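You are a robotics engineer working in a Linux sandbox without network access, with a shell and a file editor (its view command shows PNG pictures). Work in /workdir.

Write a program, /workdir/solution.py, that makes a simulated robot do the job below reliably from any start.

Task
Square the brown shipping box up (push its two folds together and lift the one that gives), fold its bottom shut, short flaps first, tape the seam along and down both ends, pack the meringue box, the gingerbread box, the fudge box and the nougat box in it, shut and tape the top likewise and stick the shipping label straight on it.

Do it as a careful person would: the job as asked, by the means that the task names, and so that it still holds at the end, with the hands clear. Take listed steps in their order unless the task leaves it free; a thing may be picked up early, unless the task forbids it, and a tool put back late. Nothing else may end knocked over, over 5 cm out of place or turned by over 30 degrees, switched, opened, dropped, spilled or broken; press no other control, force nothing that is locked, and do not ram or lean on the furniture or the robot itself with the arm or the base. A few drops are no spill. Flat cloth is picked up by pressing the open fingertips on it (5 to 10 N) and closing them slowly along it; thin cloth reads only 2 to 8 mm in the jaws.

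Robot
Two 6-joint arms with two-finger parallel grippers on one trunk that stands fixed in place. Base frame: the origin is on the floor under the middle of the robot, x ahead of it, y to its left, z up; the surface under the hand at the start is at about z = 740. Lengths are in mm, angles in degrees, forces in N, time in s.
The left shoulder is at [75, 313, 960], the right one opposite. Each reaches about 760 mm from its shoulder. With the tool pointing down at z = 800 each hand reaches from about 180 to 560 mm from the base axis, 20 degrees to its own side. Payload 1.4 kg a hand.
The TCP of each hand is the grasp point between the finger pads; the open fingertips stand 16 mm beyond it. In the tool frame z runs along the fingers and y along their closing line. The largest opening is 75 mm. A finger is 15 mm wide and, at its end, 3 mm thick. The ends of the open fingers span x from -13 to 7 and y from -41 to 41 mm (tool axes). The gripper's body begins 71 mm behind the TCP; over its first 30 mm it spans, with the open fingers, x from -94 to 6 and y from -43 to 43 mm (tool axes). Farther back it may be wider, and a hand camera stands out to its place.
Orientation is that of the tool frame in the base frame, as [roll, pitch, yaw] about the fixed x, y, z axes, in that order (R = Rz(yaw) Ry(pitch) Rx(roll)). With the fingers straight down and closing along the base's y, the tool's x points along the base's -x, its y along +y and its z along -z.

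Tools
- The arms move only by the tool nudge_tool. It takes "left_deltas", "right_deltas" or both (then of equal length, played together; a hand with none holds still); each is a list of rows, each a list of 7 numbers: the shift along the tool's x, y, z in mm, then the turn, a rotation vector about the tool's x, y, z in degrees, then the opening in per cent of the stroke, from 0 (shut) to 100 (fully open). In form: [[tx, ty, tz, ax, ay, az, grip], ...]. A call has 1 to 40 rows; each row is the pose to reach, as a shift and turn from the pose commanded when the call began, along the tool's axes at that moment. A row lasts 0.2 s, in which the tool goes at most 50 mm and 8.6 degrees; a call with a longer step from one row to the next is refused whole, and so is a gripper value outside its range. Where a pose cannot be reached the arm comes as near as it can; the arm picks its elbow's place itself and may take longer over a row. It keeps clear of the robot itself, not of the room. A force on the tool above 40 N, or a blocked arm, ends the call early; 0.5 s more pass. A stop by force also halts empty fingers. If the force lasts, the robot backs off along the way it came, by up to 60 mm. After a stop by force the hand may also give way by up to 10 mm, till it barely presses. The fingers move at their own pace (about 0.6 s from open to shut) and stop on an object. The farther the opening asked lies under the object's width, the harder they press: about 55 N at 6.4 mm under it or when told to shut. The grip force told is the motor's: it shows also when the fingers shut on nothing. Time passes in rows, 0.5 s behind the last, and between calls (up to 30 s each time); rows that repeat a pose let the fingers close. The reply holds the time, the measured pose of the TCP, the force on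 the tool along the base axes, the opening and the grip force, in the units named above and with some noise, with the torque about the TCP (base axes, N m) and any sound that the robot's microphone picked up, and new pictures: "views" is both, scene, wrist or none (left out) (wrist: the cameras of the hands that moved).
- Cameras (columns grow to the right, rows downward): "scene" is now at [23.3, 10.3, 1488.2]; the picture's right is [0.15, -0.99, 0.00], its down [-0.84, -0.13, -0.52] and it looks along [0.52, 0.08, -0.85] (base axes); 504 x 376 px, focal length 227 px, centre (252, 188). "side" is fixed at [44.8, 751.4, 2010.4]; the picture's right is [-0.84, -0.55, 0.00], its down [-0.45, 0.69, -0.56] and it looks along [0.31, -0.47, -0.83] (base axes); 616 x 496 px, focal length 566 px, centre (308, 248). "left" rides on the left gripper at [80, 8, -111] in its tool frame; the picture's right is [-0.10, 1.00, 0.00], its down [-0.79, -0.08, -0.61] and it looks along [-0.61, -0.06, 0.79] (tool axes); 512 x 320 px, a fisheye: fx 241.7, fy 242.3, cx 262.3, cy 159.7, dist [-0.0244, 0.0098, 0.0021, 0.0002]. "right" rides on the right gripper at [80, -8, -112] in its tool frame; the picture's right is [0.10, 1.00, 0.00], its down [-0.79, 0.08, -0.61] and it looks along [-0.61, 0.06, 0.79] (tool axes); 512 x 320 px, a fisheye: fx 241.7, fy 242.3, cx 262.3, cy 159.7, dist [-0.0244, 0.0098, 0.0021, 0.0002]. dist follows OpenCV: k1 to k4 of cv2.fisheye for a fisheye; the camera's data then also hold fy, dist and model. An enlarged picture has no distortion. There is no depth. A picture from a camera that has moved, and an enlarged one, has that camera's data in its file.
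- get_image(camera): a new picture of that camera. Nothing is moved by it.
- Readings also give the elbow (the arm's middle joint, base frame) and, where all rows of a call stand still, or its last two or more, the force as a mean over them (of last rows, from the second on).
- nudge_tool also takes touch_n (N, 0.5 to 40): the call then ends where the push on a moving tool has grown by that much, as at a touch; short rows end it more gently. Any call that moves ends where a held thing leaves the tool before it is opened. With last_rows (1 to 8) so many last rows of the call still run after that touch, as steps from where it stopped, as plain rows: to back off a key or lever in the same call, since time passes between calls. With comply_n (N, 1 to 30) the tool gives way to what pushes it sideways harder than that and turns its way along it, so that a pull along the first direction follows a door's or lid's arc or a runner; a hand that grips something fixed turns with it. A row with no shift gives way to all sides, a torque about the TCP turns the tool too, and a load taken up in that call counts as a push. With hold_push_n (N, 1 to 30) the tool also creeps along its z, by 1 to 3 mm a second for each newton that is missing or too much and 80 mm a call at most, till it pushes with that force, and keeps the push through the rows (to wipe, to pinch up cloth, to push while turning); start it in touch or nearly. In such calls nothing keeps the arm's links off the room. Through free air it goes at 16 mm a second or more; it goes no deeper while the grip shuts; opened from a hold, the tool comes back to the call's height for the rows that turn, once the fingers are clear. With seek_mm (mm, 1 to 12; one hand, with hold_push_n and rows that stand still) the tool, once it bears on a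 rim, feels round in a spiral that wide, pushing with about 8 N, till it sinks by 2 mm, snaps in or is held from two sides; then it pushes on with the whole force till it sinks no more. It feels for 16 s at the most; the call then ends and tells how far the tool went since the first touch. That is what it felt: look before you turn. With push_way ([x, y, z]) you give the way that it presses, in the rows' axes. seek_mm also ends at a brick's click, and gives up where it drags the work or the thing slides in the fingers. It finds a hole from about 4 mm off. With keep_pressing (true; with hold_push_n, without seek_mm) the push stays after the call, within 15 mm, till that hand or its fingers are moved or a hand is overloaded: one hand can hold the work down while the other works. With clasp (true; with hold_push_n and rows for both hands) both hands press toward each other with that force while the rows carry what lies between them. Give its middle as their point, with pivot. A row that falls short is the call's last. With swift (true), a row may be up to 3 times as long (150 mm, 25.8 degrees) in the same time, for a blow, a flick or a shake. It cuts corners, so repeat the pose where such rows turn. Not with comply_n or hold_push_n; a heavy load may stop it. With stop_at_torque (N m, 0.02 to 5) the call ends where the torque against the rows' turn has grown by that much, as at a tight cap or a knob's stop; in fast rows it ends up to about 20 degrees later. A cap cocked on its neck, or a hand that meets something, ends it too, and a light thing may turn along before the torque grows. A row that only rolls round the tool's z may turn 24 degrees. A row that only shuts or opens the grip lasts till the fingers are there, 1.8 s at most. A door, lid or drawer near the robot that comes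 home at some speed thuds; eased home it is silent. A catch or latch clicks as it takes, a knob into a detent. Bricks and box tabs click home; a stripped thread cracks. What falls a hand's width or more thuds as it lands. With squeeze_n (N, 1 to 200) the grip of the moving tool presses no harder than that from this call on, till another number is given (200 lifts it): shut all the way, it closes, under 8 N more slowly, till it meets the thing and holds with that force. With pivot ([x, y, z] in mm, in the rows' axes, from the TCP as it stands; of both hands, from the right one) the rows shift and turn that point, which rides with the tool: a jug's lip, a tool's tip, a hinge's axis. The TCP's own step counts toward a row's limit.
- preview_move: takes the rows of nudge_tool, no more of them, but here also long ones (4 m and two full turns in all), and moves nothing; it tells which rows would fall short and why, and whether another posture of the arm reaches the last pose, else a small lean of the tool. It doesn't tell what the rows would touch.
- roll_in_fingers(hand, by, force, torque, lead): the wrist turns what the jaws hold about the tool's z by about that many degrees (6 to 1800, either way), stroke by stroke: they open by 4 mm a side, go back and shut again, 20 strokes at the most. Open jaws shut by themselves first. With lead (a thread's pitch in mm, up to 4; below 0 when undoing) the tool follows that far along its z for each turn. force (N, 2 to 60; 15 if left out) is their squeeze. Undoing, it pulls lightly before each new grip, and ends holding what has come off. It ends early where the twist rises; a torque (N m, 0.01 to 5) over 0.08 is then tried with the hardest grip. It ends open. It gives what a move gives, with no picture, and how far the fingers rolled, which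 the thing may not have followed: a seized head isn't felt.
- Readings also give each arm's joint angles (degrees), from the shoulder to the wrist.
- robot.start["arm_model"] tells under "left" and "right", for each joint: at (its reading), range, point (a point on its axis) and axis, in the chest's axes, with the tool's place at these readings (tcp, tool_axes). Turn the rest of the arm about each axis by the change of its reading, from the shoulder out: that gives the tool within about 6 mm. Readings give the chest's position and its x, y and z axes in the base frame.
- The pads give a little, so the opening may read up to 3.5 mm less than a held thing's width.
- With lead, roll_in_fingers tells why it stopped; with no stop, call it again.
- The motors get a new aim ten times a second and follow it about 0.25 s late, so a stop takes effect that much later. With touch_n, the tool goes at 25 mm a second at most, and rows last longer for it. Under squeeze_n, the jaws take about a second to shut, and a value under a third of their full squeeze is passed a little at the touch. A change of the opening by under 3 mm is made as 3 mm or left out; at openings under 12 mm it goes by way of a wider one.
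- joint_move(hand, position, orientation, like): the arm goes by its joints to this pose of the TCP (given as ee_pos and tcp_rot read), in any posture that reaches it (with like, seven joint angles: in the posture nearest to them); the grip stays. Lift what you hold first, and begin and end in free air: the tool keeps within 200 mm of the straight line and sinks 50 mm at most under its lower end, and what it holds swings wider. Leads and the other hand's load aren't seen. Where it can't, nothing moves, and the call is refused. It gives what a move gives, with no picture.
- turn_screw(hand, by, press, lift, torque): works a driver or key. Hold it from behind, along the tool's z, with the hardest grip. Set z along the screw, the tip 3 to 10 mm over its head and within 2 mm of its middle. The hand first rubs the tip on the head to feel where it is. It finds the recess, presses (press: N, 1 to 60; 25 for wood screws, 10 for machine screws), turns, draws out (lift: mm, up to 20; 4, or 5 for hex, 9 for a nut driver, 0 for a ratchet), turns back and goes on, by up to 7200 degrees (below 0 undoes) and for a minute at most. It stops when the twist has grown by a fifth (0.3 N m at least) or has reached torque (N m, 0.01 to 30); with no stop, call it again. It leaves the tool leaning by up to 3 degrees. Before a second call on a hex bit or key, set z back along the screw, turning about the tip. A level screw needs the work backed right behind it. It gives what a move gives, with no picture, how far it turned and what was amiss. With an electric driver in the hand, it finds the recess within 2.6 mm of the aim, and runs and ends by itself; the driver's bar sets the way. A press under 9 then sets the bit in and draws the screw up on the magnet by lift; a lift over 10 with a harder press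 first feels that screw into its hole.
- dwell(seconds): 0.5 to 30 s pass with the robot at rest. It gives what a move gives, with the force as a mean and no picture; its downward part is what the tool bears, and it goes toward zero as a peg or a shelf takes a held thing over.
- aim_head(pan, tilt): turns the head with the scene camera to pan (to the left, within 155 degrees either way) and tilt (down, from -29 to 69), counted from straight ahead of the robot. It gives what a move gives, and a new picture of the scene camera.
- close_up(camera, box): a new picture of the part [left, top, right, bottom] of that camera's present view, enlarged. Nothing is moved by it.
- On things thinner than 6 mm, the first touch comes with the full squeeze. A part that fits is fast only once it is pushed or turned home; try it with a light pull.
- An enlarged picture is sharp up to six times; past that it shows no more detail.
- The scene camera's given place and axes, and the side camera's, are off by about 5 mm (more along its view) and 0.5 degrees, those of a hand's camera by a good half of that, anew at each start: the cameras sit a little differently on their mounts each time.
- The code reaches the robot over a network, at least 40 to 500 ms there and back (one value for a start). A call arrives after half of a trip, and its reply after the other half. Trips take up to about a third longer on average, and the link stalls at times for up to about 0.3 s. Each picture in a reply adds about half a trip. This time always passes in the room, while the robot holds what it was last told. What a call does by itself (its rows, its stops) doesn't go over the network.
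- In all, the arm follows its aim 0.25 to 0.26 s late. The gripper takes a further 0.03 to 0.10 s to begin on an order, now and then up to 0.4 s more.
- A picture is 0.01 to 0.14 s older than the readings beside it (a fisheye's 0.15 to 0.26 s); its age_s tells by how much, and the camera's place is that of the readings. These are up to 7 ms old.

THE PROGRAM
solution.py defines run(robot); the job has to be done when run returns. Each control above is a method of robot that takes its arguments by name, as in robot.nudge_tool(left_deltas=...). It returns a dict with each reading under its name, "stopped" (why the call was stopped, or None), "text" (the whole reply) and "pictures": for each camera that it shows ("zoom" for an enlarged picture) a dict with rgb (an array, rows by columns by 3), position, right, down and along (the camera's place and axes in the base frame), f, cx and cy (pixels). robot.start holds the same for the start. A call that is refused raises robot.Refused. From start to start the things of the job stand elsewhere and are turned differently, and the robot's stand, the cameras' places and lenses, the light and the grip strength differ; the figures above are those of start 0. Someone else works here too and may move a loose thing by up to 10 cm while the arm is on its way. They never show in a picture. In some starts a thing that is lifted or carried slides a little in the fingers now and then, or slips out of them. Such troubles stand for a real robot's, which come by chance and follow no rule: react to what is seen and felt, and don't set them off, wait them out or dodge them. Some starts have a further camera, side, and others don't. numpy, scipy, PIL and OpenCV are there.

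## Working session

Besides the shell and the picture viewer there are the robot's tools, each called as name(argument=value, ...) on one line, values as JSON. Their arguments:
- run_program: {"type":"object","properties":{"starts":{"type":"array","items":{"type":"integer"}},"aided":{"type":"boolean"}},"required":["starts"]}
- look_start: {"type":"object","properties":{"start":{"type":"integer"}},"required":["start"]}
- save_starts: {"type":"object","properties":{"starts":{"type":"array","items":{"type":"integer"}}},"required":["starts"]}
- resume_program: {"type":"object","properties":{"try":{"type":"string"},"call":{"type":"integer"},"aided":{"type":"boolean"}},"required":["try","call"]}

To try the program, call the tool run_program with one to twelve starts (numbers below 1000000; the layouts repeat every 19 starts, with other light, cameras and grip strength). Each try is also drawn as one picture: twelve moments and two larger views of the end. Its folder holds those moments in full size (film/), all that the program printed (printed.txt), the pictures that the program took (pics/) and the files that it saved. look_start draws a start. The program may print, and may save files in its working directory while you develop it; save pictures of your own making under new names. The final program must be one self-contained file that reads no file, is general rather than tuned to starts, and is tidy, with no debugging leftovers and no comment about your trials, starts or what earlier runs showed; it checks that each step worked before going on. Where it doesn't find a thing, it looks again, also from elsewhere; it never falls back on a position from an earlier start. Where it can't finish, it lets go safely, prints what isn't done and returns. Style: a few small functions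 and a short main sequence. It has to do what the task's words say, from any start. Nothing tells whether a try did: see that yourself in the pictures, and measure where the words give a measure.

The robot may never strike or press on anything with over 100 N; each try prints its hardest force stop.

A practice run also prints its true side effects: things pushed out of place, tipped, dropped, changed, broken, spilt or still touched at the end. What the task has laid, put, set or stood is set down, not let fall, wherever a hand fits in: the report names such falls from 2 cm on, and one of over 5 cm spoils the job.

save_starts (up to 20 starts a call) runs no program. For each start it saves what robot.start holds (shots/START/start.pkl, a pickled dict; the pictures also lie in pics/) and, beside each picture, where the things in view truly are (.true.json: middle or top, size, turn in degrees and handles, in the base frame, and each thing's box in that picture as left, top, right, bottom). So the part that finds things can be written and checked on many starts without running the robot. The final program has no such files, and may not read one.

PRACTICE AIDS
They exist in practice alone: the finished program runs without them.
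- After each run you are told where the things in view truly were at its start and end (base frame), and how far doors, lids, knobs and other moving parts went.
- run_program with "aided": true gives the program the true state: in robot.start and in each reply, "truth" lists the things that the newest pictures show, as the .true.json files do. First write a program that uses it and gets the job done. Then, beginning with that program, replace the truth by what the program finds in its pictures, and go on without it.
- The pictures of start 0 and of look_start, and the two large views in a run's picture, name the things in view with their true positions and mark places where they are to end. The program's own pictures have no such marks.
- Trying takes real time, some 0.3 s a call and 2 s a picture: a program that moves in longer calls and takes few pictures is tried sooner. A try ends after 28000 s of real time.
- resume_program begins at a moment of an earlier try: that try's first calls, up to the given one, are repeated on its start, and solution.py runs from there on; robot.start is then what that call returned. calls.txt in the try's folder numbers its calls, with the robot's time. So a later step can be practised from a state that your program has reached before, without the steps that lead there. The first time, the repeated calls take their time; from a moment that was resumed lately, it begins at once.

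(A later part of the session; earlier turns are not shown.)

```bash
cd /workdir; cat src/a_geom.py src/b_vision.py src/c_robot.py
```

```text
"""Square up, tape, pack, close and label a shipping box with two soft arms."""
from collections import namedtuple

import cv2
import numpy as np
from scipy.optimize import least_squares
from scipy.spatial.transform import Rotation

TABLE = 740.0
HANDS = ("left", "right")
X, Y, Z = np.eye(3)


# ---------------------------------------------------------------- geometry

def unit(v):
    return np.asarray(v, float) / np.linalg.norm(v, axis=-1, keepdims=True)


def frame(origin=(0, 0, 0), axes=np.eye(3)):
    T = np.eye(4)
    T[:3, :3], T[:3, 3] = axes, origin
    return T


def shift(x=0.0, y=0.0, z=0.0):
    return frame((x, y, z))


def turn(axis, degrees, about=(0, 0, 0)):
    R = cv2.Rodrigues(np.radians(np.asarray(axis, float) * degrees))[0]
    return frame(about - R @ about, R)


def aim(origin, z, x):
    """The frame with this z axis and its x axis as near to x as can be."""
    z = unit(z)
    x = unit(x - z * (z @ x))
    return frame(origin, np.c_[x, np.cross(z, x), z])


def at(T, points):
    return np.asarray(points, float) @ T[:3, :3].T + T[:3, 3]


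def inv(T):
    return np.linalg.inv(T)


def rotvec(R):
    return Rotation.from_matrix(R[:3, :3]).as_rotvec(degrees=True)


def apart(A, B):
    """Distance and angle between two frames."""
    return np.linalg.norm(A[:3, 3] - B[:3, 3]), np.linalg.norm(rotvec(inv(A) @ B))


def between(A, B, t):
    T = A @ turn(rotvec(inv(A) @ B), t)
    T[:3, 3] = A[:3, 3] + (B[:3, 3] - A[:3, 3]) * t
    return T


def heading(v):
    return np.degrees(np.arctan2(v[1], v[0]))


def level(degrees):
    return turn(Z, degrees)[:3, 0]


def wrap(degrees, period=360):
    return (degrees + period / 2) % period - period / 2


def sin(degrees):
    return np.sin(np.radians(degrees))


def cos(degrees):
    return np.cos(np.radians(degrees))


def block(T, low, high):
    """A cuboid as (frame at its middle, half sizes), from its corners in the frame T."""
    low, high = np.array(low, float), np.array(high, float)
    return T @ frame((low + high) / 2), np.abs(high - low) / 2


def placed(T, blocks):
    return [(T @ B, half) for B, half in blocks]


# ---------------------------------------------------------------- pictures

def project(picture, points):
    d = (points - picture["position"]) @ np.array([picture[k] for k in ("right", "down", "along")]).T
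    return picture["f"] * d[..., :2] / d[..., 2:] + (picture["cx"], picture["cy"])


def moved(T, picture):
    """The picture with its camera's place and axes carried along by T."""
    axes = {k: T[:3, :3] @ picture[k] for k in ("right", "down", "along")}
    return {**picture, **axes, "position": at(T, picture["position"])}


def tints(picture, grid):
    """The logarithms of red/green, blue/green and brightness at a grid of points; NaN outside the picture."""
    light = np.log(picture["rgb"] + np.float32(8))
    tint = np.dstack([light[..., 0] - light[..., 1], light[..., 2] - light[..., 1], light.mean(2)])
    return cv2.remap(tint, project(picture, grid).astype(np.float32), None, cv2.INTER_LINEAR, borderValue=[np.nan] * 3)


def scale(picture, point):
    """Pixels to the millimetre at a point."""
    return picture["f"] / ((point - picture["position"]) @ picture["along"])


def hidden(picture, points, blocks):
    """Which points lie behind one of the blocks."""
    covered = np.zeros(len(points), bool)
    for T, half in blocks:
        start = at(inv(T), points)
        way = unit(at(inv(T), picture["position"]) - start) + 1e-9
        ends = np.array([(-half - start) / way, (half - start) / way])
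        covered |= ends.max(0).min(1) > np.maximum(ends.min(0).max(1), 0) + 0.3
    return covered


def block_edges(blocks, shortest=10):
    lines = []
    for T, half in blocks:
        for i in np.flatnonzero(2 * half > shortest):
            for signs in ((1, 1), (1, -1), (-1, 1), (-1, -1)):
                lines.append(at(T, [np.insert(signs, i, end) * half for end in (-1, 1)]))
    return lines


def outline(corners):
    return list(zip(corners, np.roll(corners, 1, 0)))


def dotted(lines, spacing=9):
    """Points along lines, and the lines' directions there."""
    points, ways = [], []
    for a, b in lines:
        n = max(1, int(np.linalg.norm(b - a) / spacing))
        points += [a + (b - a) * (i + 0.5) / n for i in range(n)]
        ways += [unit(b - a)] * n
    return np.array(points), np.array(ways)


class Edges:
    """How strongly a picture shows an edge, for each pixel and each of 12 directions."""

    def __init__(self, picture):
        self.picture, self.widened = picture, {}
        light = np.log(cv2.GaussianBlur(picture["rgb"].astype(np.float32), (0, 0), 0.8) + 12)
        warmth = 2.5 * cv2.GaussianBlur(light[..., 0] - light[..., 2], (0, 0), 0.8)
        down, right = np.gradient(np.dstack([light.mean(2), warmth]), axis=(0, 1))
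        self.maps = []
        for angle in np.arange(12) * 15:
            across, along = down * cos(angle) - right * sin(angle), down * sin(angle) + right * cos(angle)
            step = np.maximum(np.abs(across) - np.abs(along), 0).max(2) ** 2
            self.maps.append((step / (step + 0.04 ** 2)).astype(np.float32))

    def read(self, points, ways, slack):
        """Edge strength at points with these directions, if each may be off by slack pixels."""
        if slack not in self.widened:
            square = np.ones((2 * slack + 1,) * 2)
            self.widened[slack] = np.pad([cv2.GaussianBlur(cv2.dilate(m, square), (0, 0), 0.5 + slack / 2)
                                          for m in self.maps], ((0, 0), (1, 1), (1, 1)))
        maps, pixels = self.widened[slack], project(self.picture, points)
        d = project(self.picture, points + ways) - pixels
        direction = np.rint(np.arctan2(d[..., 1], d[..., 0]) * 12 / np.pi).astype(int) % 12
        u, v = (np.clip(pixels[..., i] + 1.5, 0, maps.shape[2 - i] - 1).astype(int) for i in (0, 1))
        return maps[direction, v, u]


def shown(edges, lines, blocks, slack=2):
    """How well these lines show (0 to 1), as far as the blocks don't hide them."""
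    points, ways = dotted(lines, 4)
    seen = ~hidden(edges.picture, points, blocks)
    return edges.read(points, ways, int(slack * scale(edges.picture, points[0])))[seen].sum() / (seen.sum() + 5)


def locate(edges, lines, guess, spread, blocks=(), others=()):
    """The pose near guess at which a model's lines lie best on a picture's edges, and how well (0 to 1).

    spread bounds the shifts along and turns about the model's axes; blocks are the model's own solids
    and others those of the room that may hide it.
    """
    points, ways = dotted(lines)
    seen = ~hidden(edges.picture, at(guess, points), placed(guess, blocks) + list(others))
    if seen.sum() < 10:
        return guess, 0.0
    points, ways = points[seen], ways[seen]
    lever = np.r_[1, 1, 1, np.full(3, np.radians(np.linalg.norm(points, axis=1).mean()))]
    random, best, reach = np.random.default_rng(0), np.zeros((1, 6)), np.array(spread, float)
    for step, count in ((5, 16000), (3, 3000), (1.5, 1500), (0.7, 800), (0.3, 600)):
        tries = best[random.integers(len(best), size=count)] + random.uniform(-1, 1, (count, 6)) * reach
        R = guess[:3, :3] @ Rotation.from_rotvec(tries[:, 3:], degrees=True).as_matrix()
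        some = slice(None, None, 1 + len(points) * count // 2000000)
        fit = edges.read(points[some] @ R.transpose(0, 2, 1) + at(guess, tries[:, None, :3]),
                         ways[some] @ R.transpose(0, 2, 1), int(step * scale(edges.picture, guess[:3, 3]))).mean(1)
        best, reach = tries[np.argsort(-fit)[:count // 100]], np.minimum(reach, 1.5 * step / lever)
    found = best.mean(0)
    return guess @ frame(found[:3]) @ turn(found[3:], 1), fit.max()


# ---------------------------------------------------------------- the arms

JOINTS = [0, 1, 3, 4, 5, 6]                           # the readings that belong to real joints
STIFFNESS = np.radians([80, 80, 80, 12, 12, 12]) * 1000  # N mm per degree
FRICTION = np.array([0.3, 0.9, 0.9, 0.9, 0.9, 0.7])   # degrees by which a joint trails its command
HOME = np.array([0.0, 0, 90, 0, 90, 0])               # upper arm upright, hand straight ahead
PARKED = np.array([-42.0, 0, 95, 75, 90, 0])
SHOWN = np.array([[26, 54, 48, 79, 90, 35], [-17, 40, 66, 75, 38, -102], [-27, 36, 70, 67, 42, 16],
                  [-39, 6, 125, 54, 45, 1], [1, 1, 103, 76, 90, 44], [8, -23, 131, 43, 36, -66],
                  [6, -43, 159, 13, 36, -87], [44, -10, 153, -38, 56, -68], [24, 21, 115, -27, 39, -56],
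                  [20, 30, 90, 35, 50, -30]], float)   # postures in which the head sees both fingertips
TIP = 16.0                                            # a hand's frame lies this far beyond the TCP
FREE = np.zeros(3)
OTHER, WAYS = {"left": "right", "right": "left"}, {"left": 1, "right": -1}
ROOM = [block(np.eye(4), (100, -900, 0), (1000, 900, TABLE + 75)),   # what lies on the table, and the easel behind
        block(shift(630, 0, TABLE) @ turn(Y, 30), (0, -450, 0), (300, 450, 300))]
TRUNK = [block(np.eye(4), (-100, -420, 0), (115, 420, 830)), block(np.eye(4), (-40, -35, 0), (30, 35, 1600))]


class Miss(Exception):
    """A step didn't work."""


def check(condition, trouble):
    if not condition:
        raise Miss(trouble)


def hand(tip, toward=0, pitch=90, roll=0, lean=0):
    """A hand frame whose fingers point along this heading and so far down, leaning to the right.

    Unrolled, the camera is below the hand; a roll of 90 takes it to the left.
    """
    return frame(tip) @ turn(Z, toward) @ turn(X, lean) @ turn(Y, 90 + pitch) @ turn(Z, roll)


def hand_blocks(T, opening=75):
    """The room that a hand takes up."""
    side = opening / 2
    return [block(T, low, high) for low, high in (
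        ((-30, -side - 8, -35), (6, side + 8, 0)), ((-65, -side - 18, -60), (6, side + 18, -35)),
        ((-100, -side - 42, -125), (8, side + 42, -60)), ((-80, -36, -250), (0, 36, -125)),
        ((0, -25, -160), (112, 25, -105)))]


def hand_balls(opening):
    """Balls (x, y, z, radius) that cover a hand."""
    finger = np.array([(0, 1, -4, 5), (-6, 3, -20, 9), (0, 5, -38, 7), (-31, 5, -39, 8), (-45, 8, -55, 10),
                       (-4, 12, -72, 11), (-85, 10, -82, 14)]) + (0, opening / 2, 0, 0)
    side = np.vstack([finger, (-80, 30, -105, 18), (-45, 30, -105, 18), (-10, 30, -105, 18)])
    return np.vstack([side, side * (1, -1, 1, 1), (-45, 0, -140, 40), (25, 0, -150, 10), (50, 0, -145, 10),
                      (88, 0, -130, 26)])


def carried(T, balls):
    return np.c_[at(T, balls[:, :3]), balls[:, 3]]


def clearance(balls, blocks):
    """The least gap between balls and blocks; below 0 where they overlap."""
    gaps = [np.inf]
    for T, half in blocks:
        d = np.abs((balls[:, :3] - T[:3, 3]) @ T[:3, :3]) - half
        gaps.append((np.linalg.norm(np.maximum(d, 0), axis=1) + np.minimum(d.max(1), 0) - balls[:, 3]).min())
    return min(gaps)


def easiest(options, trouble):
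    """The earliest of the options that gives about as little trouble as any."""
    best = (np.inf, None)
    for i, option in enumerate(options):
        if best[0] > 8 * i / len(options):
            best = min(best, (trouble(option) + 8 * i / len(options), i))
    log("easiest", best[1], [o for o in options[best[1]] if np.ndim(o) == 0] if isinstance(options[0], tuple) else options[best[1]] if np.ndim(options[0]) == 0 else "", round(best[0], 1))
    return options[best[1]]


class Arm:
    """One arm: its geometry, how far it truly is from its readings, and what it was last told."""

    def __init__(self, start, side):
        model, chest = start["arm_model"][side], np.array(start["chest position"])
        self.zero, self.limits = np.array(model["at"])[JOINTS], (np.array(model["range"])[JOINTS] + (1, -1)).T
        self.pivots, self.axes = np.array(model["point"])[JOINTS] + chest, unit(np.array(model["axis"])[JOINTS])
        self.tool = aim(model["tcp"] + chest, *np.array(model["tool_axes"])[[2, 0]])
        self.home = self.chain(HOME)
        self.error = np.zeros(9)                      # joint offsets and a shift of the shoulder
        self.read = self.goal = self.told = np.array(start[side + "_joint angles"])[JOINTS]
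        self.lead, self.bias = np.zeros(6), np.zeros(6)
        self.push, self.trim, self.grip = np.zeros(3), np.zeros(3), 100.0
        self.camera = moved(inv(self.chain(self.read)[0]), start["pictures"][side])
        self.hold()

    def hold(self, name=None, grasp=np.eye(4), balls=(), load=(FREE, 0), point=FREE):
        """Note what the hand holds, and in which grasp.

        In the thing's frame, balls cover it, load is its middle and weight, and point where it pushes.
        """
        self.thing, self.grasp, self.held = name, grasp, carried(inv(grasp), np.reshape(balls, (-1, 4)))
        self.load, self.point = (at(inv(grasp), load[0]), load[1]), at(inv(grasp), point)

    def chain(self, q):
        """The TCP's frame, the joints' places and their axes, as the robot reckons them."""
        T, pivots, axes = np.eye(4), [], []
        for pivot, axis, angle in zip(self.pivots, self.axes, q - self.zero):
            pivots.append(at(T, pivot))
            axes.append(T[:3, :3] @ axis)
            T = T @ turn(axis, angle, pivot)
        return T @ self.tool, np.array(pivots), np.array(axes)

    def pose(self, q):
        """Where the hand truly is at these readings."""
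        return frame(self.error[6:]) @ self.chain(q + self.error[:6])[0] @ shift(z=TIP)

    def jacobian(self, q, point):
        """How far a point of the hand moves for a degree of each joint."""
        T, pivots, axes = self.chain(q + self.error[:6])
        return np.radians(np.cross(axes, at(T, TIP * Z + point) - pivots)).T

    def solve(self, T):
        """The readings that put the hand at T, and by how much T lies beyond the arm's length."""
        home, (base, shoulder, elbow, pitch, yaw, roll), axes = self.home
        motion, hand_way = frame(-self.error[6:]) @ T @ inv(home @ shift(z=TIP)), axes[0, 2]
        wrist = at(motion, (yaw[0], roll[1], roll[2])) - base
        down, left, spin = Rotation.from_matrix((turn(Z, -heading(wrist)) @ motion)[:3, :3]).as_euler("YZX", True)
        upper, fore, span = (complex(v[0], v[2]) for v in (
            elbow - shoulder, pitch - elbow, (np.hypot(*wrist[:2]), 0, wrist[2]) + base - shoulder
            - (yaw - pitch)[0] * np.array([cos(down), 0, -sin(down)])))
        bend = np.arccos(np.clip((abs(span) ** 2 - abs(upper) ** 2 - abs(fore) ** 2) / abs(2 * upper * fore), -1, 1))
        first = np.angle((abs(upper) + abs(fore) * np.exp(-1j * bend)) * upper / span, True)
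        second = np.degrees(bend) + np.angle(fore / upper, True)
        q = HOME + (hand_way * heading(wrist), first, second, down - first - second, -hand_way * left, hand_way * spin)
        return q - self.error[:6], max(abs(span) - abs(upper) - abs(fore) + 4, 0)

    def strain(self, path):
        """How ill a list of poses suits the arm: 0 if all are easy, over 14 if one can't be reached."""
< truncated lines 348-410 >
        return [b for name, blocks in self.rooms.items() if name not in but for b in blocks]

    def note(self, reply):
        self.last = reply
        self.sounds += "".join(line for line in reply["text"].splitlines() if "heard" in line)
        for side, arm in self.arms.items():
            arm.read = np.array(reply[side + "_joint angles"])[JOINTS]
        return reply

    def pose(self, side):
        return self.arms[side].pose(self.arms[side].read)

    def goal(self, side):
        return self.arms[side].pose(self.arms[side].goal)

    def opening(self, side):
        return self.last[side + "_opening"]

    def anchor(self, side):
        """Tell the arm to stay where it is, so that its command is known."""
        arm = self.arms[side]
        q = arm.read
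        T = arm.chain(q)[0]
        angles = Rotation.from_matrix(T[:3, :3]).as_euler("xyz", degrees=True)
        self.note(self.robot.joint_move(hand=side, position=T[:3, 3].tolist(), orientation=angles.tolist()))
        arm.told = arm.goal = q
        arm.lead, arm.bias, arm.push = np.zeros(6), np.zeros(6), np.zeros(3)

    def play(self, commands, **options):
        """Send equally long lists of joint commands as rows, split where a step is too long."""
        rows = {side: [] for side in commands}
        for step in zip(*commands.values()):
            ends = {side: ((rows[side] or [self.arms[side].told])[-1], q) for side, q in zip(commands, step)}
            size = max(np.max(np.array(apart(*map(self.arms[side].pose, pair))) / (46, 7.8))
                       for side, pair in ends.items())
            for side, (a, b) in ends.items():
                rows[side] += list(np.linspace(a, b, int(size) + 2)[1:])
        for first in range(0, len(rows[side]), 40):
            deltas = {}
            for side in rows:
                arm, part = self.arms[side], rows[side][first:first + 40]
                base = inv(arm.chain(arm.told)[0])
                deltas[side + "_deltas"] = [[*D[:3, 3].tolist(), *rotvec(D).tolist(), arm.grip]
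                                            for D in (base @ arm.chain(q)[0] for q in part)]
                arm.told = part[-1]
            reply = self.note(self.robot.nudge_tool(**deltas, **options))
            if reply["stopped"] or "short" in reply["text"]:
                log("STOP", reply["stopped"], [line for line in reply["text"].splitlines() if "short" in line])
                for side in rows:
                    self.anchor(side)
                return check(not reply["stopped"], reply["stopped"])

    def move(self, paths, speed=150, push=None):
        """Take the hands through their lists of poses, straight from one to the next, at speed mm/s.

        push gives for a hand the force that its tip is to exert by the end of the first leg.
        """
        paths = {side: [self.goal(side), *np.reshape(path, (-1, 4, 4))] for side, path in paths.items()}
        commands = {side: [] for side in paths}
        for leg in zip(*(zip(path, path[1:]) for path in paths.values())):
            size = max(max(far, 5 * angle) for far, angle in (apart(*ends) for ends in leg))
            count = max(int(size / (0.2 * speed)) + 1, 4 if push else 1)
            for side, ends in zip(paths, leg):
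                arm = self.arms[side]
                pushes = np.linspace(arm.push, (push or {}).get(side, arm.push), count + 1)
                for i in range(1, count + 1):
                    q, miss = arm.solve(between(*ends, i / count))
                    if miss > 2 or (q < arm.limits[0]).any() or (q > arm.limits[1]).any():
                        unreach(side, round(miss), q)
                    q = np.clip(q, *arm.limits)
                    arm.push = pushes[i]
                    commands[side].append(arm.command(q))
            push = None
        self.play(commands)

    def reach(self, poses, forces=None, most=6, within=3, speed=40):
        """Move to poses, pushing up to most newtons harder till the tips are within so many mm of them.

        forces gives for a hand the force with which it bears on the work: that way the work stops it.
        """
        forces = {side: np.array((forces or {}).get(side, FREE), float) for side in poses}
        for _ in range(4):
            self.move(poses, speed, {side: forces[side] + self.arms[side].trim for side in poses})
            if max([self.arms[side].catch_up(forces[side], most) for side in poses]) < within:
                return True
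        return False

    def ease(self, paths, speed=60):
        """Move, and stop pushing."""
        for side in paths:
            self.arms[side].trim = FREE
        self.move(paths, speed, dict.fromkeys(paths, FREE))

    def trouble(self, side, poses, blocks, opening):
        """How ill these poses suit the arm, and how much too near to the blocks they take it."""
        arm = self.arms[side]
        gap = min(clearance(arm.balls(arm.solve(T)[0], opening), blocks) for T in poses)
        return arm.strain(poses) + max(12 - gap, 0)

    def swing(self, postures):
        """Take the arms to these joint angles, each joint at an even pace."""
        count = int(max(np.abs(q - self.arms[side].goal).max() for side, q in postures.items()) / 6) + 1
        steps = {side: np.linspace(self.arms[side].goal, q, count + 1)[1:] for side, q in postures.items()}
        self.play({side: [self.arms[side].command(q) for q in steps[side]] for side in steps})

    def route(self, side, end):
        """Joint angles on the way to end that keep clear of the things, the other arm and the trunk."""
        arm, other = self.arms[side], self.arms[OTHER[side]]
        blocks, others = ROOM + self.around(), other.balls(other.goal)

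        def gap(q):
            balls = arm.balls(q)
            to_other = np.linalg.norm(balls[:, None, :3] - others[:, :3], axis=2) - balls[:, 3:] - others[:, 3]
            return min(clearance(balls, blocks), to_other.min() - 10, clearance(balls[13:], TRUNK) - 5)

        def steps(vias):
            stops = [arm.goal, *vias, end]
            return np.vstack([np.linspace(a, b, int(np.abs(b - a).max() / 5) + 2)[1:] for a, b in zip(stops, stops[1:])])

        def cost(vias):
            path = steps(vias)
            gone = np.cumsum(np.abs(np.diff(path, axis=0, prepend=[arm.goal]))[:, :4].max(1))
            wanted = np.minimum(30, np.minimum(first + gone, last + gone[-1] - gone)) - 3
            return sum(max(want - gap(q), 0) for want, q in zip(wanted, path)), len(path)

        first, last, random = gap(arm.goal), gap(end), np.random.default_rng(0)
        line, best = np.linspace(arm.goal, end, 6)[[1, 4]], ((np.inf, 0), None)
        for i in range(150):
            vias = line - 9 * i * np.array([0, 1, 0, -0.5, 0, 0]) if i < 5 else best[1] + random.normal(0, 7, (2, 6))
            vias = np.clip(vias, *arm.limits)
            best = min(best, (cost(vias), vias), key=lambda b: b[0][0] + b[0][1] / 4)
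            if best[0][0] < 4:
                break
        if i > 5: log("route", side, i, best[0], first, last)
        return steps(best[1])

    def travel(self, targets):
        """Take each hand in turn through free air to a pose, or to joint angles."""
        for side, target in targets.items():
            arm = self.arms[side]
            if np.ndim(target) == 2 and arm.strain(target) > 13: unreach(side, "travel", *arm.solve(target))
            end = np.clip(arm.solve(target)[0] if np.ndim(target) == 2 else target, *arm.limits)
            arm.push = arm.trim = FREE
            self.play({side: [arm.command(q) for q in self.route(side, end)]})

    def park(self, *sides):
        self.travel({side: PARKED for side in sides or HANDS if np.abs(self.arms[side].goal - PARKED).max() > 1})

    def withdraw(self):
        """Stop pushing, let go of all that isn't carried, lift the hands clear and park them."""
        for side, arm in sorted(self.arms.items(), key=lambda item: bool(item[1].thing)):
            if np.abs(arm.goal - PARKED).max() > 1:
                self.anchor(side)
                if self.opening(side) < 8 and arm.thing != LABEL:
                    arm.hold()
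                if not arm.thing:
                    self.grip({side: min(self.opening(side) + 12, 75)})
                T = self.pose(side)
                T = T @ shift(z=-50 * (T[2, 2] > -0.65 and not arm.thing))
                self.ease({side: [T, shift(z=150) @ T]})
                self.park(side)

    def settle(self, *sides):
        """In free air, correct the commands till the hands stand where they should."""
        for _ in range(4):
            commands = {}
            for side in sides:
                arm = self.arms[side]
                miss = arm.goal - arm.read
                if apart(self.pose(side), self.goal(side))[0] > 1.5 or np.abs(miss).max() > 0.7:
                    off = np.abs(miss) > 0.15
                    lead = np.where(off, FRICTION * np.sign(miss), arm.lead)
                    q = arm.told + off * (miss + 0.8 * (lead - arm.lead) * (lead * arm.lead <= 0))
                    arm.lead, arm.bias = lead, q - arm.goal - lead - arm.give(arm.goal)
                    commands[side] = [np.clip(q, *arm.limits)] * 2
            if not commands:
                return
            self.play(commands)

    def grip(self, openings, squeeze=200):
        """Open or shut the fingers to so many millimetres."""
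        for side, opening in openings.items():
            self.arms[side].grip = float(np.clip(opening / 0.75, 0, 100))
        self.play({side: [self.arms[side].told] * 4 for side in openings}, squeeze_n=squeeze)

    def rest(self, seconds=0.6):
        self.note(self.robot.dwell(seconds=seconds))

    def look(self, point, radius, side=None):
        """A close-up of what lies within radius of a point, from the head or from the hand on one side."""
        point, error, view = np.array(point, float), self.camera_error, moved(self.camera_error, self.camera)
        if side:
            arm, tcp = self.arms[side], self.pose(side) @ shift(z=-TIP)
            error, view = tcp @ inv(arm.chain(arm.read)[0]), moved(tcp, arm.camera)
        size, pixel = np.array(view["rgb"].shape[1::-1]), project(view, point)
        half = np.minimum(size / size[1] * radius * scale(view, point), size / 2).astype(int)
        if side:
            off = (pixel - size / 2) / view["f"]
            pixel = size / 2 + view["f"] * unit(off) * np.arctan(np.linalg.norm(off))
        middle = np.clip(pixel, half, size - half).astype(int)
        reply = self.robot.close_up(camera=side or "scene", box=np.r_[middle - half, middle + half].tolist())
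        return moved(error, reply["pictures"]["zoom"])

    def blocks(self):
        """The parts of the robot that may hide something from the head."""
        return TRUNK[:1] + [b for arm in self.arms.values() for b in arm.blocks()]


# ---------------------------------------------------------------- calibration

def finger_corners(side, opening):
    """The corners of the last 36 mm of a finger in the hand's frame: four at its tip, then four behind."""
    section = np.array([[5, 0, 0], [-6, 0, 0], [5, 2.5, 0], [-6, 2, 0],
                        [5.5, 0, -36], [-37, 0, -36], [5.5, 9.5, -36], [-37, 9, -36]])
    return (section + (0, opening / 2, 0)) * (1, side, 1)


def finger_match(picture, corners, reach):
    """How well a dark finger with these corners fits, for every shift of up to reach pixels."""
    pixels = project(picture, corners)
    low = np.floor(pixels.min(0)).astype(int) - 8
    size = np.ceil(pixels.max(0)).astype(int) + 8 - low
    shape, root = np.zeros(size[::-1] * 3, np.uint8), np.ones(size[::-1], np.uint8)
    cv2.fillConvexPoly(shape, cv2.convexHull((((pixels - low) * 3 + 1) * 16).astype(np.int32)), 255, shift=4)
    cv2.fillConvexPoly(root, cv2.convexHull((pixels[4:] - low).astype(np.int32)), 0)
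    shape = cv2.GaussianBlur(cv2.resize(shape, tuple(size), interpolation=cv2.INTER_AREA) / 255, (0, 0), 1)
    weight = np.clip(cv2.distanceTransform(root, cv2.DIST_L2, 3) / 8 - 0.5, 0, 1)
    outline = (-np.dstack(np.gradient(shape)) * weight[..., None]).astype(np.float32)
    slope = np.dstack(np.gradient(cv2.GaussianBlur(np.log(picture["rgb"].max(2) + np.float32(10)), (0, 0), 0.8)))
    slope /= np.linalg.norm(slope, axis=2, keepdims=True) + 0.1
    window = cv2.warpAffine(slope, np.c_[np.eye(2), reach - low], tuple(size + 2 * reach))
    return cv2.matchTemplate(window, outline, cv2.TM_CCORR) / np.linalg.norm(outline, axis=2).sum()


def find_fingertips(picture, T, opening, reach, slack):
    """The pixels of both fingertips, sought within reach mm of the pose T; None if they don't show."""
    reach, slack = (int(mm * scale(picture, T[:3, 3])) for mm in (reach, slack))
    fingers = [at(T, finger_corners(side, opening)) for side in (-1, 1)]
    fits = [finger_match(picture, corners, reach + slack) for corners in fingers]
    both = sum(cv2.dilate(fit, np.ones((2 * slack + 1,) * 2)) for fit in fits)[slack:-slack, slack:-slack]
    u, v = cv2.minMaxLoc(cv2.GaussianBlur(both, (0, 0), 2))[3]
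    peaks = [cv2.minMaxLoc(fit[v:v + 2 * slack + 1, u:u + 2 * slack + 1]) for fit in fits]
    if min(peak[1] for peak in peaks) < 0.33:
        return None
    return np.array([project(picture, corners[:4].mean(0)) + peak[3] + (u, v) - reach - slack
                     for corners, peak in zip(fingers, peaks)])


def fit_arm(arm, views):
    """Find an arm's errors from (readings, opening, picture) views of its fingertips; True if they agree."""
    def misses(error):
        arm.error, found = error, []
        for q, opening, picture, pixels in seen:
            tips = at(arm.pose(q), [finger_corners(side, opening)[:4].mean(0) for side in (-1, 1)])
            miss = (project(picture, tips) - pixels) / scale(picture, tips[0])
            found += [miss.mean(0), (miss[0] - miss[1]) / 0.6]
        return np.concatenate(found + [error / (1, 1.5, 1.5, 4, 3, 3, 20, 10, 8)])

    for reach, slack in ((38, 5), (12, 3), (4, 2)):
        seen = [(q, opening, picture, find_fingertips(picture, arm.pose(q), opening, reach, slack))
                for q, opening, picture in views]
        seen = [view for view in seen if view[3] is not None]
        fit = least_squares(misses, arm.error, loss="soft_l1")
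        arm.error = fit.x
    log("cal", len(seen), fit.fun[:-9].std(), fit.x)
    return len(seen) >= 6 and np.median(np.abs(fit.fun)) < 1.5


def calibrate(rig, side):
    """Show a hand to the head in several postures, and learn how far it is from its readings."""
    views = []
    rig.grip({side: 75})
    for q in SHOWN:
        rig.swing({side: q})
        rig.rest()
        views.append((rig.arms[side].read, rig.opening(side), rig.look(rig.pose(side)[:3, 3], 80)))
    rig.swing({side: PARKED})
    check(fit_arm(rig.arms[side], views), f"the {side} fingertips can't be made out")
```

```bash
cd /workdir; sed -n 128,200p src/c_robot.py; cat src/d_a_things.py src/d_b_box.py
```

```text
            elbow - shoulder, pitch - elbow, (np.hypot(*wrist[:2]), 0, wrist[2]) + base - shoulder
            - (yaw - pitch)[0] * np.array([cos(down), 0, -sin(down)])))
        bend = np.arccos(np.clip((abs(span) ** 2 - abs(upper) ** 2 - abs(fore) ** 2) / abs(2 * upper * fore), -1, 1))
        first = np.angle((abs(upper) + abs(fore) * np.exp(-1j * bend)) * upper / span, True)
        second = np.degrees(bend) + np.angle(fore / upper, True)
        q = HOME + (hand_way * heading(wrist), first, second, down - first - second, -hand_way * left, hand_way * spin)
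        return q - self.error[:6], max(abs(span) - abs(upper) - abs(fore) + 4, 0)

    def strain(self, path):
        """How ill a list of poses suits the arm: 0 if all are easy, over 14 if one can't be reached."""
        worst = 0
        for T in np.reshape(path, (-1, 4, 4)):
            q, beyond = self.solve(T)
            room = np.minimum(q - self.limits[0], self.limits[1] - q).min()
            gap = clearance(carried(T, np.array([(0, 0, -186, 85), (85, 0, -130, 40)])), TRUNK)
            worst = max(worst, beyond + max(13 - room, 0) + max(-gap, 0))
        return worst

    def give(self, q):
        """How far the soft joints must be told beyond q to bear the load and push as wanted."""
        middle, weight = self.load
        return np.degrees(self.push @ self.jacobian(q, self.point) + weight * self.jacobian(q, middle)[2]) / STIFFNESS

    def firmer(self, most):
        """The push, up to most, that takes up the better part of what the tip lags behind its goal."""
        J = self.jacobian(self.goal, self.point)
        softness = J * np.degrees(1 / STIFFNESS) @ J.T + np.eye(3)
        push = self.push + 0.8 * np.linalg.solve(softness, at(self.pose(self.goal) - self.pose(self.read), self.point))
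        return push * min(1, most / (np.linalg.norm(push) + 1e-9))

    def catch_up(self, force, most):
        """Trim the push, up to most, by what the tip lags behind its goal across the force; returns that lag."""
        J = self.jacobian(self.goal, self.point)
        across = np.eye(3) - np.outer(force, force) / (force @ force + 1e-9)
        lag = across @ at(self.pose(self.goal) - self.pose(self.read), self.point)
        self.trim = across @ (self.trim + 0.7 * np.linalg.solve(J * np.degrees(1 / STIFFNESS) @ J.T + np.eye(3), lag))
        self.trim *= min(1, most / (np.linalg.norm(self.trim) + 1e-9))
        return np.linalg.norm(lag)

    def command(self, q):
        """The command that brings the arm to q, ahead of it by the joints' friction."""
        self.lead, self.goal = np.clip(self.lead + 6 * (q - self.goal), -FRICTION, FRICTION), q
        return np.clip(q + self.lead + self.bias + self.give(q), *self.limits)

    def balls(self, q, opening=None):
        T, pivots, _ = self.chain(q + self.error[:6])
        links = np.vstack([np.linspace(pivots[1:3], pivots[2:4], 7).reshape(-1, 3), pivots[4:]])
        own = carried(T @ shift(z=TIP), np.vstack([hand_balls(0.75 * self.grip if opening is None else opening), self.held]))
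        return carried(frame(self.error[6:]), np.vstack([np.c_[links, np.full(len(links), 44)], own]))

    def blocks(self):
        pivots = self.chain(self.read + self.error[:6])[1] + self.error[6:]
        links = [block(aim(a, b - a, X + Y), (-42, -42, -35), (42, 42, np.linalg.norm(b - a) + 35))
                 for a, b in zip(pivots[1:5], pivots[2:])]
        return links + hand_blocks(self.pose(self.read), 0.75 * self.grip)


class Rig:
    """The robot, moved by true poses of its fingertips."""

    def __init__(self, robot):
        self.robot, self.last = robot, robot.start
        self.arms = {side: Arm(robot.start, side) for side in HANDS}
        self.camera, self.camera_error = robot.start["pictures"]["scene"], np.eye(4)
        self.places, self.shapes, self.rooms = {}, {}, {}   # by name, a thing's frame, its shape and the blocks round it
        self.sounds, self.berths = "", list(BERTHS)

    def remember(self, name, T, shape, room=None):
        self.places[name], self.shapes[name], self.rooms[name] = T, shape, placed(T, room or shape.solids)
        return T

    def around(self, *but):
        """The blocks round the things on the table."""

# ---------------------------------------------------------------- finding things

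# A shape has edges, blocks that fill it, patches of colour, and the height of its frame when it lies about.
Shape = namedtuple("Shape", "lines solids patches level")
# Tints as they differ from the table's.
RED, GREEN, YELLOW, BLUE = (0.55, 0.05, -0.55), (-0.26, -0.1, -0.6), (0.17, -0.42, -0.35), (-0.26, 0.32, -0.55)
WHITE, DARK = (-0.13, 0.18, 0.35), (-0.14, 0.19, -0.95)

BOX, GUN, LABEL = "shipping box", "tape gun", "shipping label"
SWEETS = {"meringue box": ((100, 50, 42), RED), "gingerbread box": ((105, 48, 34), GREEN),
          "fudge box": ((75, 45, 30), YELLOW), "nougat box": ((80, 40, 28), BLUE)}
# The gun's frame lies in the middle of its handle: x toward the roller, z up as it lies on the table.
ROLL, ROLLER = np.array([121.0, 24, 0]), np.array([229.0, -34, 0])


def oblong(x, y, z=0):
    return outline(np.array([(x, y, z), (-x, y, z), (-x, -y, z), (x, -y, z)], float))


def ring(middle, radius, count=24):
    return outline(np.array([middle + radius * level(360 * i / count) for i in range(count)]))


def sweet_shape(size, colour):
    """A coloured box with a white label; its frame lies under its middle."""
    x, y, z = np.multiply(size, (0.5, 0.5, 1))
    solid = [block(np.eye(4), (-x, -y, 0), (x, y, z))]
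    return Shape(block_edges(solid), solid, [(colour, oblong(x - 2, y - 2, z)), (WHITE, oblong(x - 12, y - 11, z))], 0)


def gun_shape():
    handle = [block(np.eye(4), (-64, -11, -16), (64, 11, 16))]
    drums = [block(frame(middle) @ turn(Z, angle), (-0.9 * radius, -0.37 * radius, -24), (0.9 * radius, 0.37 * radius, 24))
             for middle, radius in ((ROLL, 54), (ROLLER, 12)) for angle in (0, 45, 90, 135)]
    plate, top = [block(np.eye(4), (150, -36, -29), (225, 0, 20))], ROLL + 24 * Z
    lines = block_edges(handle) + ring(top, 54) + ring(top, 38) + ring(ROLL - 24 * Z, 54) + ring(ROLLER + 25 * Z, 12, 8)
    patches = [(RED, oblong(55, 4, 16)), (RED, ring(top, 28)), (YELLOW, ring(top, 46))]
    return Shape(lines, handle + drums + plate, patches, 29)


def label_shape():
    """The label on its feeder; its frame has x toward its top, away from the end that overhangs."""
    rim = [(np.array([-20, y, 0]), np.array([70, y, 0])) for y in (-48, 48)] + [(np.array([66, -40, 0]), np.array([66, 40, 0]))]
    return Shape(oblong(57, 38), [block(np.eye(4), (-34, -59, -75), (86, 59, -0.5))],
                 [(WHITE, oblong(51, 33)), (DARK, rim)], 75)


SHAPES = {LABEL: label_shape(), GUN: gun_shape(), **{name: sweet_shape(*sweet) for name, sweet in SWEETS.items()}}


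def spot(picture, shape):
    """The three level poses at which a shape's patches best match a picture's colours, with how well (0 to 1)."""
    grid = np.stack(np.meshgrid(np.arange(130, 850, 2.0), np.arange(-800, 800, 2.0), TABLE), -1)[:, :, 0]
    usual, layers = np.nanmedian(tints(picture, grid[100:-100:5, 60:260:5]), (0, 1)), []
    for colour, lines in shape.patches:
        points = dotted(lines, 4)[0]
        off = (tints(picture, grid + (shape.level + points[0, 2]) * Z) - usual - colour) / (0.15, 0.15, 0.45)
        layers.append((np.pad(np.nan_to_num(np.exp(-(off ** 2).sum(2) / 2)), 110).astype(np.float32), points))
    rows, columns = grid.shape[:2]
    scores = np.ones((48, rows, columns), np.float32)
    for i, score in enumerate(scores):
        for likeness, points in layers:
            cells = np.rint(at(turn(Z, 7.5 * i), points[::2]) / 2).astype(int) + 110
            score *= sum(likeness[v:v + rows, u:u + columns] for u, v, _ in cells) / len(cells)
    found = []
    for _ in range(3):
        i, v, u = np.unravel_index(scores.argmax(), scores.shape)
        found.append((frame(grid[v, u] + shape.level * Z) @ turn(Z, 7.5 * i), scores[i, v, u] ** (1 / len(layers))))
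        scores[:, max(v - 20, 0):v + 20, max(u - 20, 0):u + 20] = 0
    return found


def middle(T, shape):
    """The middle of a shape and a radius that takes it in."""
    ends = at(T, np.reshape(shape.lines, (-1, 3)))
    low, high = ends.min(0), ends.max(0)
    return (low + high) / 2, np.linalg.norm(high - low) / 2


def find(rig, name):
    """Look for a thing round its last place, then all over the table, then from the parked hands."""
    shape = SHAPES[name]
    views = [((450, y, TABLE), 290, side) for y, side in ((380, None), (-400, None), (0, None), (440, "left"), (-440, "right"))]
    if name in rig.places:
        point, radius = middle(rig.places[name], shape)
        views.insert(0, (point, radius + 90, None))
    for point, radius, side in views:
        picture = rig.look(point, radius, side)
        edges, others = Edges(picture), rig.around(name) + ([] if side else rig.blocks())
        for guess, match in spot(picture, shape):
            T, fit = locate(edges, shape.lines, guess, (8, 8, 0, 0, 0, 8), shape.solids, others)
            if fit > 0.6 and match * fit > 0.27:
                log("found", name, T[:3, 3], round(heading(T[:3, 0]), 1), round(match, 2), round(fit, 2))
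                return rig.remember(name, T, shape)
    raise Miss(f"the {name} is nowhere to be seen")


def confirm(rig, name, side=None):
    """With the hands on their way, check from the head or from a hand that a thing is still where it was."""
    place, shape = rig.places[name], rig.shapes[name]
    point, radius = middle(place, shape)
    rig.rest()
    T, fit = locate(Edges(rig.look(point, radius + 30, side)), shape.lines, place, (30, 30, 0, 0, 0, 15), shape.solids,
                    [] if side else rig.blocks())
    far, angle = apart(T, place)
    log("confirm", name, (inv(place) @ T)[:3, 3], round(angle, 1), round(fit, 2))
    check(fit > (0.25 if name == BOX else 0.45) and far < 12 and angle < 7, f"the {name} isn't where it was")

# ---------------------------------------------------------------- the box

# The box's frame: x along the seam, y across it, z out of the end that is worked on.
LONG, SHORT, DEEP, FLAP, CARD = 110.0, 80.0, 50.5, 80.5, 4.0
LID = DEEP + CARD / 2                                 # how far a shut end lies from the middle


def walls(skew=90):
    """The frames of front, right, back and left wall (y inward), with their half widths."""
    lean = SHORT * np.array([cos(skew), sin(skew), 0])
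    return [(frame(-lean), LONG), (shift(LONG) @ turn(Z, skew), SHORT),
            (frame(lean) @ turn(Z, 180), LONG), (shift(-LONG) @ turn(Z, 180 + skew), SHORT)]


def flap_frame(wall, fold, end=1, skew=90):
    """The frame at a flap's crease: z toward its free edge, y out of its inner face."""
    W, _ = walls(skew)[wall]
    return W @ turn(Y, 90 - 90 * end) @ shift(0, -CARD / 2, DEEP - CARD * (wall % 2)) @ turn(X, -fold)


def flap_block(wall, fold, end=1, skew=90):
    half = walls()[wall][1] - CARD
    return block(flap_frame(wall, fold, end, skew), (-half, -CARD / 2, 0), (half, CARD / 2, FLAP))


def box_blocks(near=(0,) * 4, far=(0,) * 4, skew=90):
    """The box's panels, with the flaps of its two ends folded by these angles."""
    panels = [block(W, (-half, -CARD, -DEEP + CARD * (i % 2)), (half, 0, DEEP - CARD * (i % 2)))
              for i, (W, half) in enumerate(walls(skew))]
    return panels + [flap_block(i, folds[i], end, skew) for end, folds in ((1, near), (-1, far)) for i in range(4)]


# A bench frame lies on the table under the lying box: x away from the robot, y toward the left fold.
# A seat is a level frame at the standing box's middle: y along the seam, x away from the robot.
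FOLD, SLOT, BRIM = LONG + SHORT, LONG - SHORT, DEEP + FLAP
STANDING, FOLDING, TAPING = aim((0, 0, 0), Z, -Y), (405, 15), (442, 67)
OPEN, TUCKED, CREASED, SHUT = (0,) * 4, (0, 81, 0, 81), (44, 88, 52, 88), (90,) * 4   # how an end's flaps stand


def box_shape(T, upper=OPEN, lower=OPEN, skew=90):
    solids = placed(T, box_blocks(upper, lower, skew))
    return Shape(block_edges(solids), solids, None, None)


def lying(skew):
    return box_shape(aim((0, SHORT * (1 - cos(skew)), CARD + SHORT * sin(skew)), -X, -Y), skew=skew)


def search(rig, edges, shapes, guess, reach):
    """The shape, by its key, that fits best within reach of the guess, its pose and how well it fits."""
    def fits(key, guess, far, angle):
        shape = shapes[key]
        return (key, *locate(edges, shape.lines, guess, (far, far, 0, 0, 0, angle), shape.solids, rig.blocks()))

    steps = (-reach / 1.5, 0, reach / 1.5) if reach > 60 else (0,)
    found = max((fits(key, guess @ shift(x, y), min(reach, 30 + reach / 4), 6 + reach / 5)
                 for key in shapes for x in steps for y in steps), key=lambda found: found[2])
    log("search", found[0], found[1][:3, 3], round(heading(found[1][:3, 0]), 1), round(found[2], 2))
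    return found


def find_lying(rig, skews):
    """The bench frame of the lying box, and which of these angles its walls make."""
    guess = rig.places.get(BOX, shift(400, 0, TABLE))
    for radius, reach, tried in ((220, 30, skews), (320, 190, skews[:2])):
        edges = Edges(rig.look(at(guess, (0, 0, 30)), radius))
        skew, bench, fit = search(rig, edges, {skew: lying(skew) for skew in tried}, guess, reach)
        if fit > 0.36:
            return rig.remember(BOX, bench, lying(skew)), skew
    raise Miss("the lying box can't be made out")


def flap_angle(rig, edges, seat, wall, upper, lower):
    """How far one of the upper flaps is folded."""
    def seen(angle):
        solids = box_shape(seat @ STANDING, upper[:wall] + (angle,) + upper[wall + 1:], lower).solids
        lines, blocks = block_edges(solids[4 + wall:5 + wall]), solids + rig.blocks()
        return shown(edges, lines[4:], blocks) * (0.3 + shown(edges, lines[0:3:2], blocks))

    return max(range(-12, 94, 3), key=seen)


def find_box(rig, upper, lower, flaps=()):
    """The seat of the standing box whose flaps are folded by about these angles, and the true angles of some."""
    seat = rig.places[BOX] @ shift(z=TABLE + (LID if lower == SHUT else BRIM) - rig.places[BOX][2, 3])
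    for radius, reach in ((200, 30), (300, 150)):
        edges = Edges(rig.look(at(seat, 25 * Z), radius))
        _, guess, _ = search(rig, edges, {90: box_shape(STANDING, upper, lower)}, seat, reach)
        seen = tuple(flap_angle(rig, edges, guess, wall, upper, lower) if wall in flaps else upper[wall] for wall in range(4))
        shapes = {skew: box_shape(STANDING, seen, lower, skew) for skew in (90, 86, 94)}
        skew, found, fit = search(rig, edges, shapes, guess, 6)
        log("flaps", seen)
        if fit > 0.36:
            return rig.remember(BOX, found, shapes[skew], [box_room(seen)]), seen
    raise Miss("the standing box can't be made out")


def box_room(upper=OPEN):
    top = DEEP + CARD + FLAP * cos(min(upper))
    return block(np.eye(4), (-SHORT - CARD, -LONG - CARD, -BRIM), (SHORT + CARD, LONG + CARD, top))


def station(rig, x, yaw):
    """The seat at this distance and turn that leaves the box room to turn among the other things."""
    def crowded(y):
        return max(25 - clearance(np.array([(422, y, TABLE + 20, 150)]), rig.around(BOX)), 0)

    return shift(x, easiest((-5, 5, -15, 15, -25, 25, -35, 35, -45), crowded), rig.places[BOX][2, 3]) @ turn(Z, yaw)
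```

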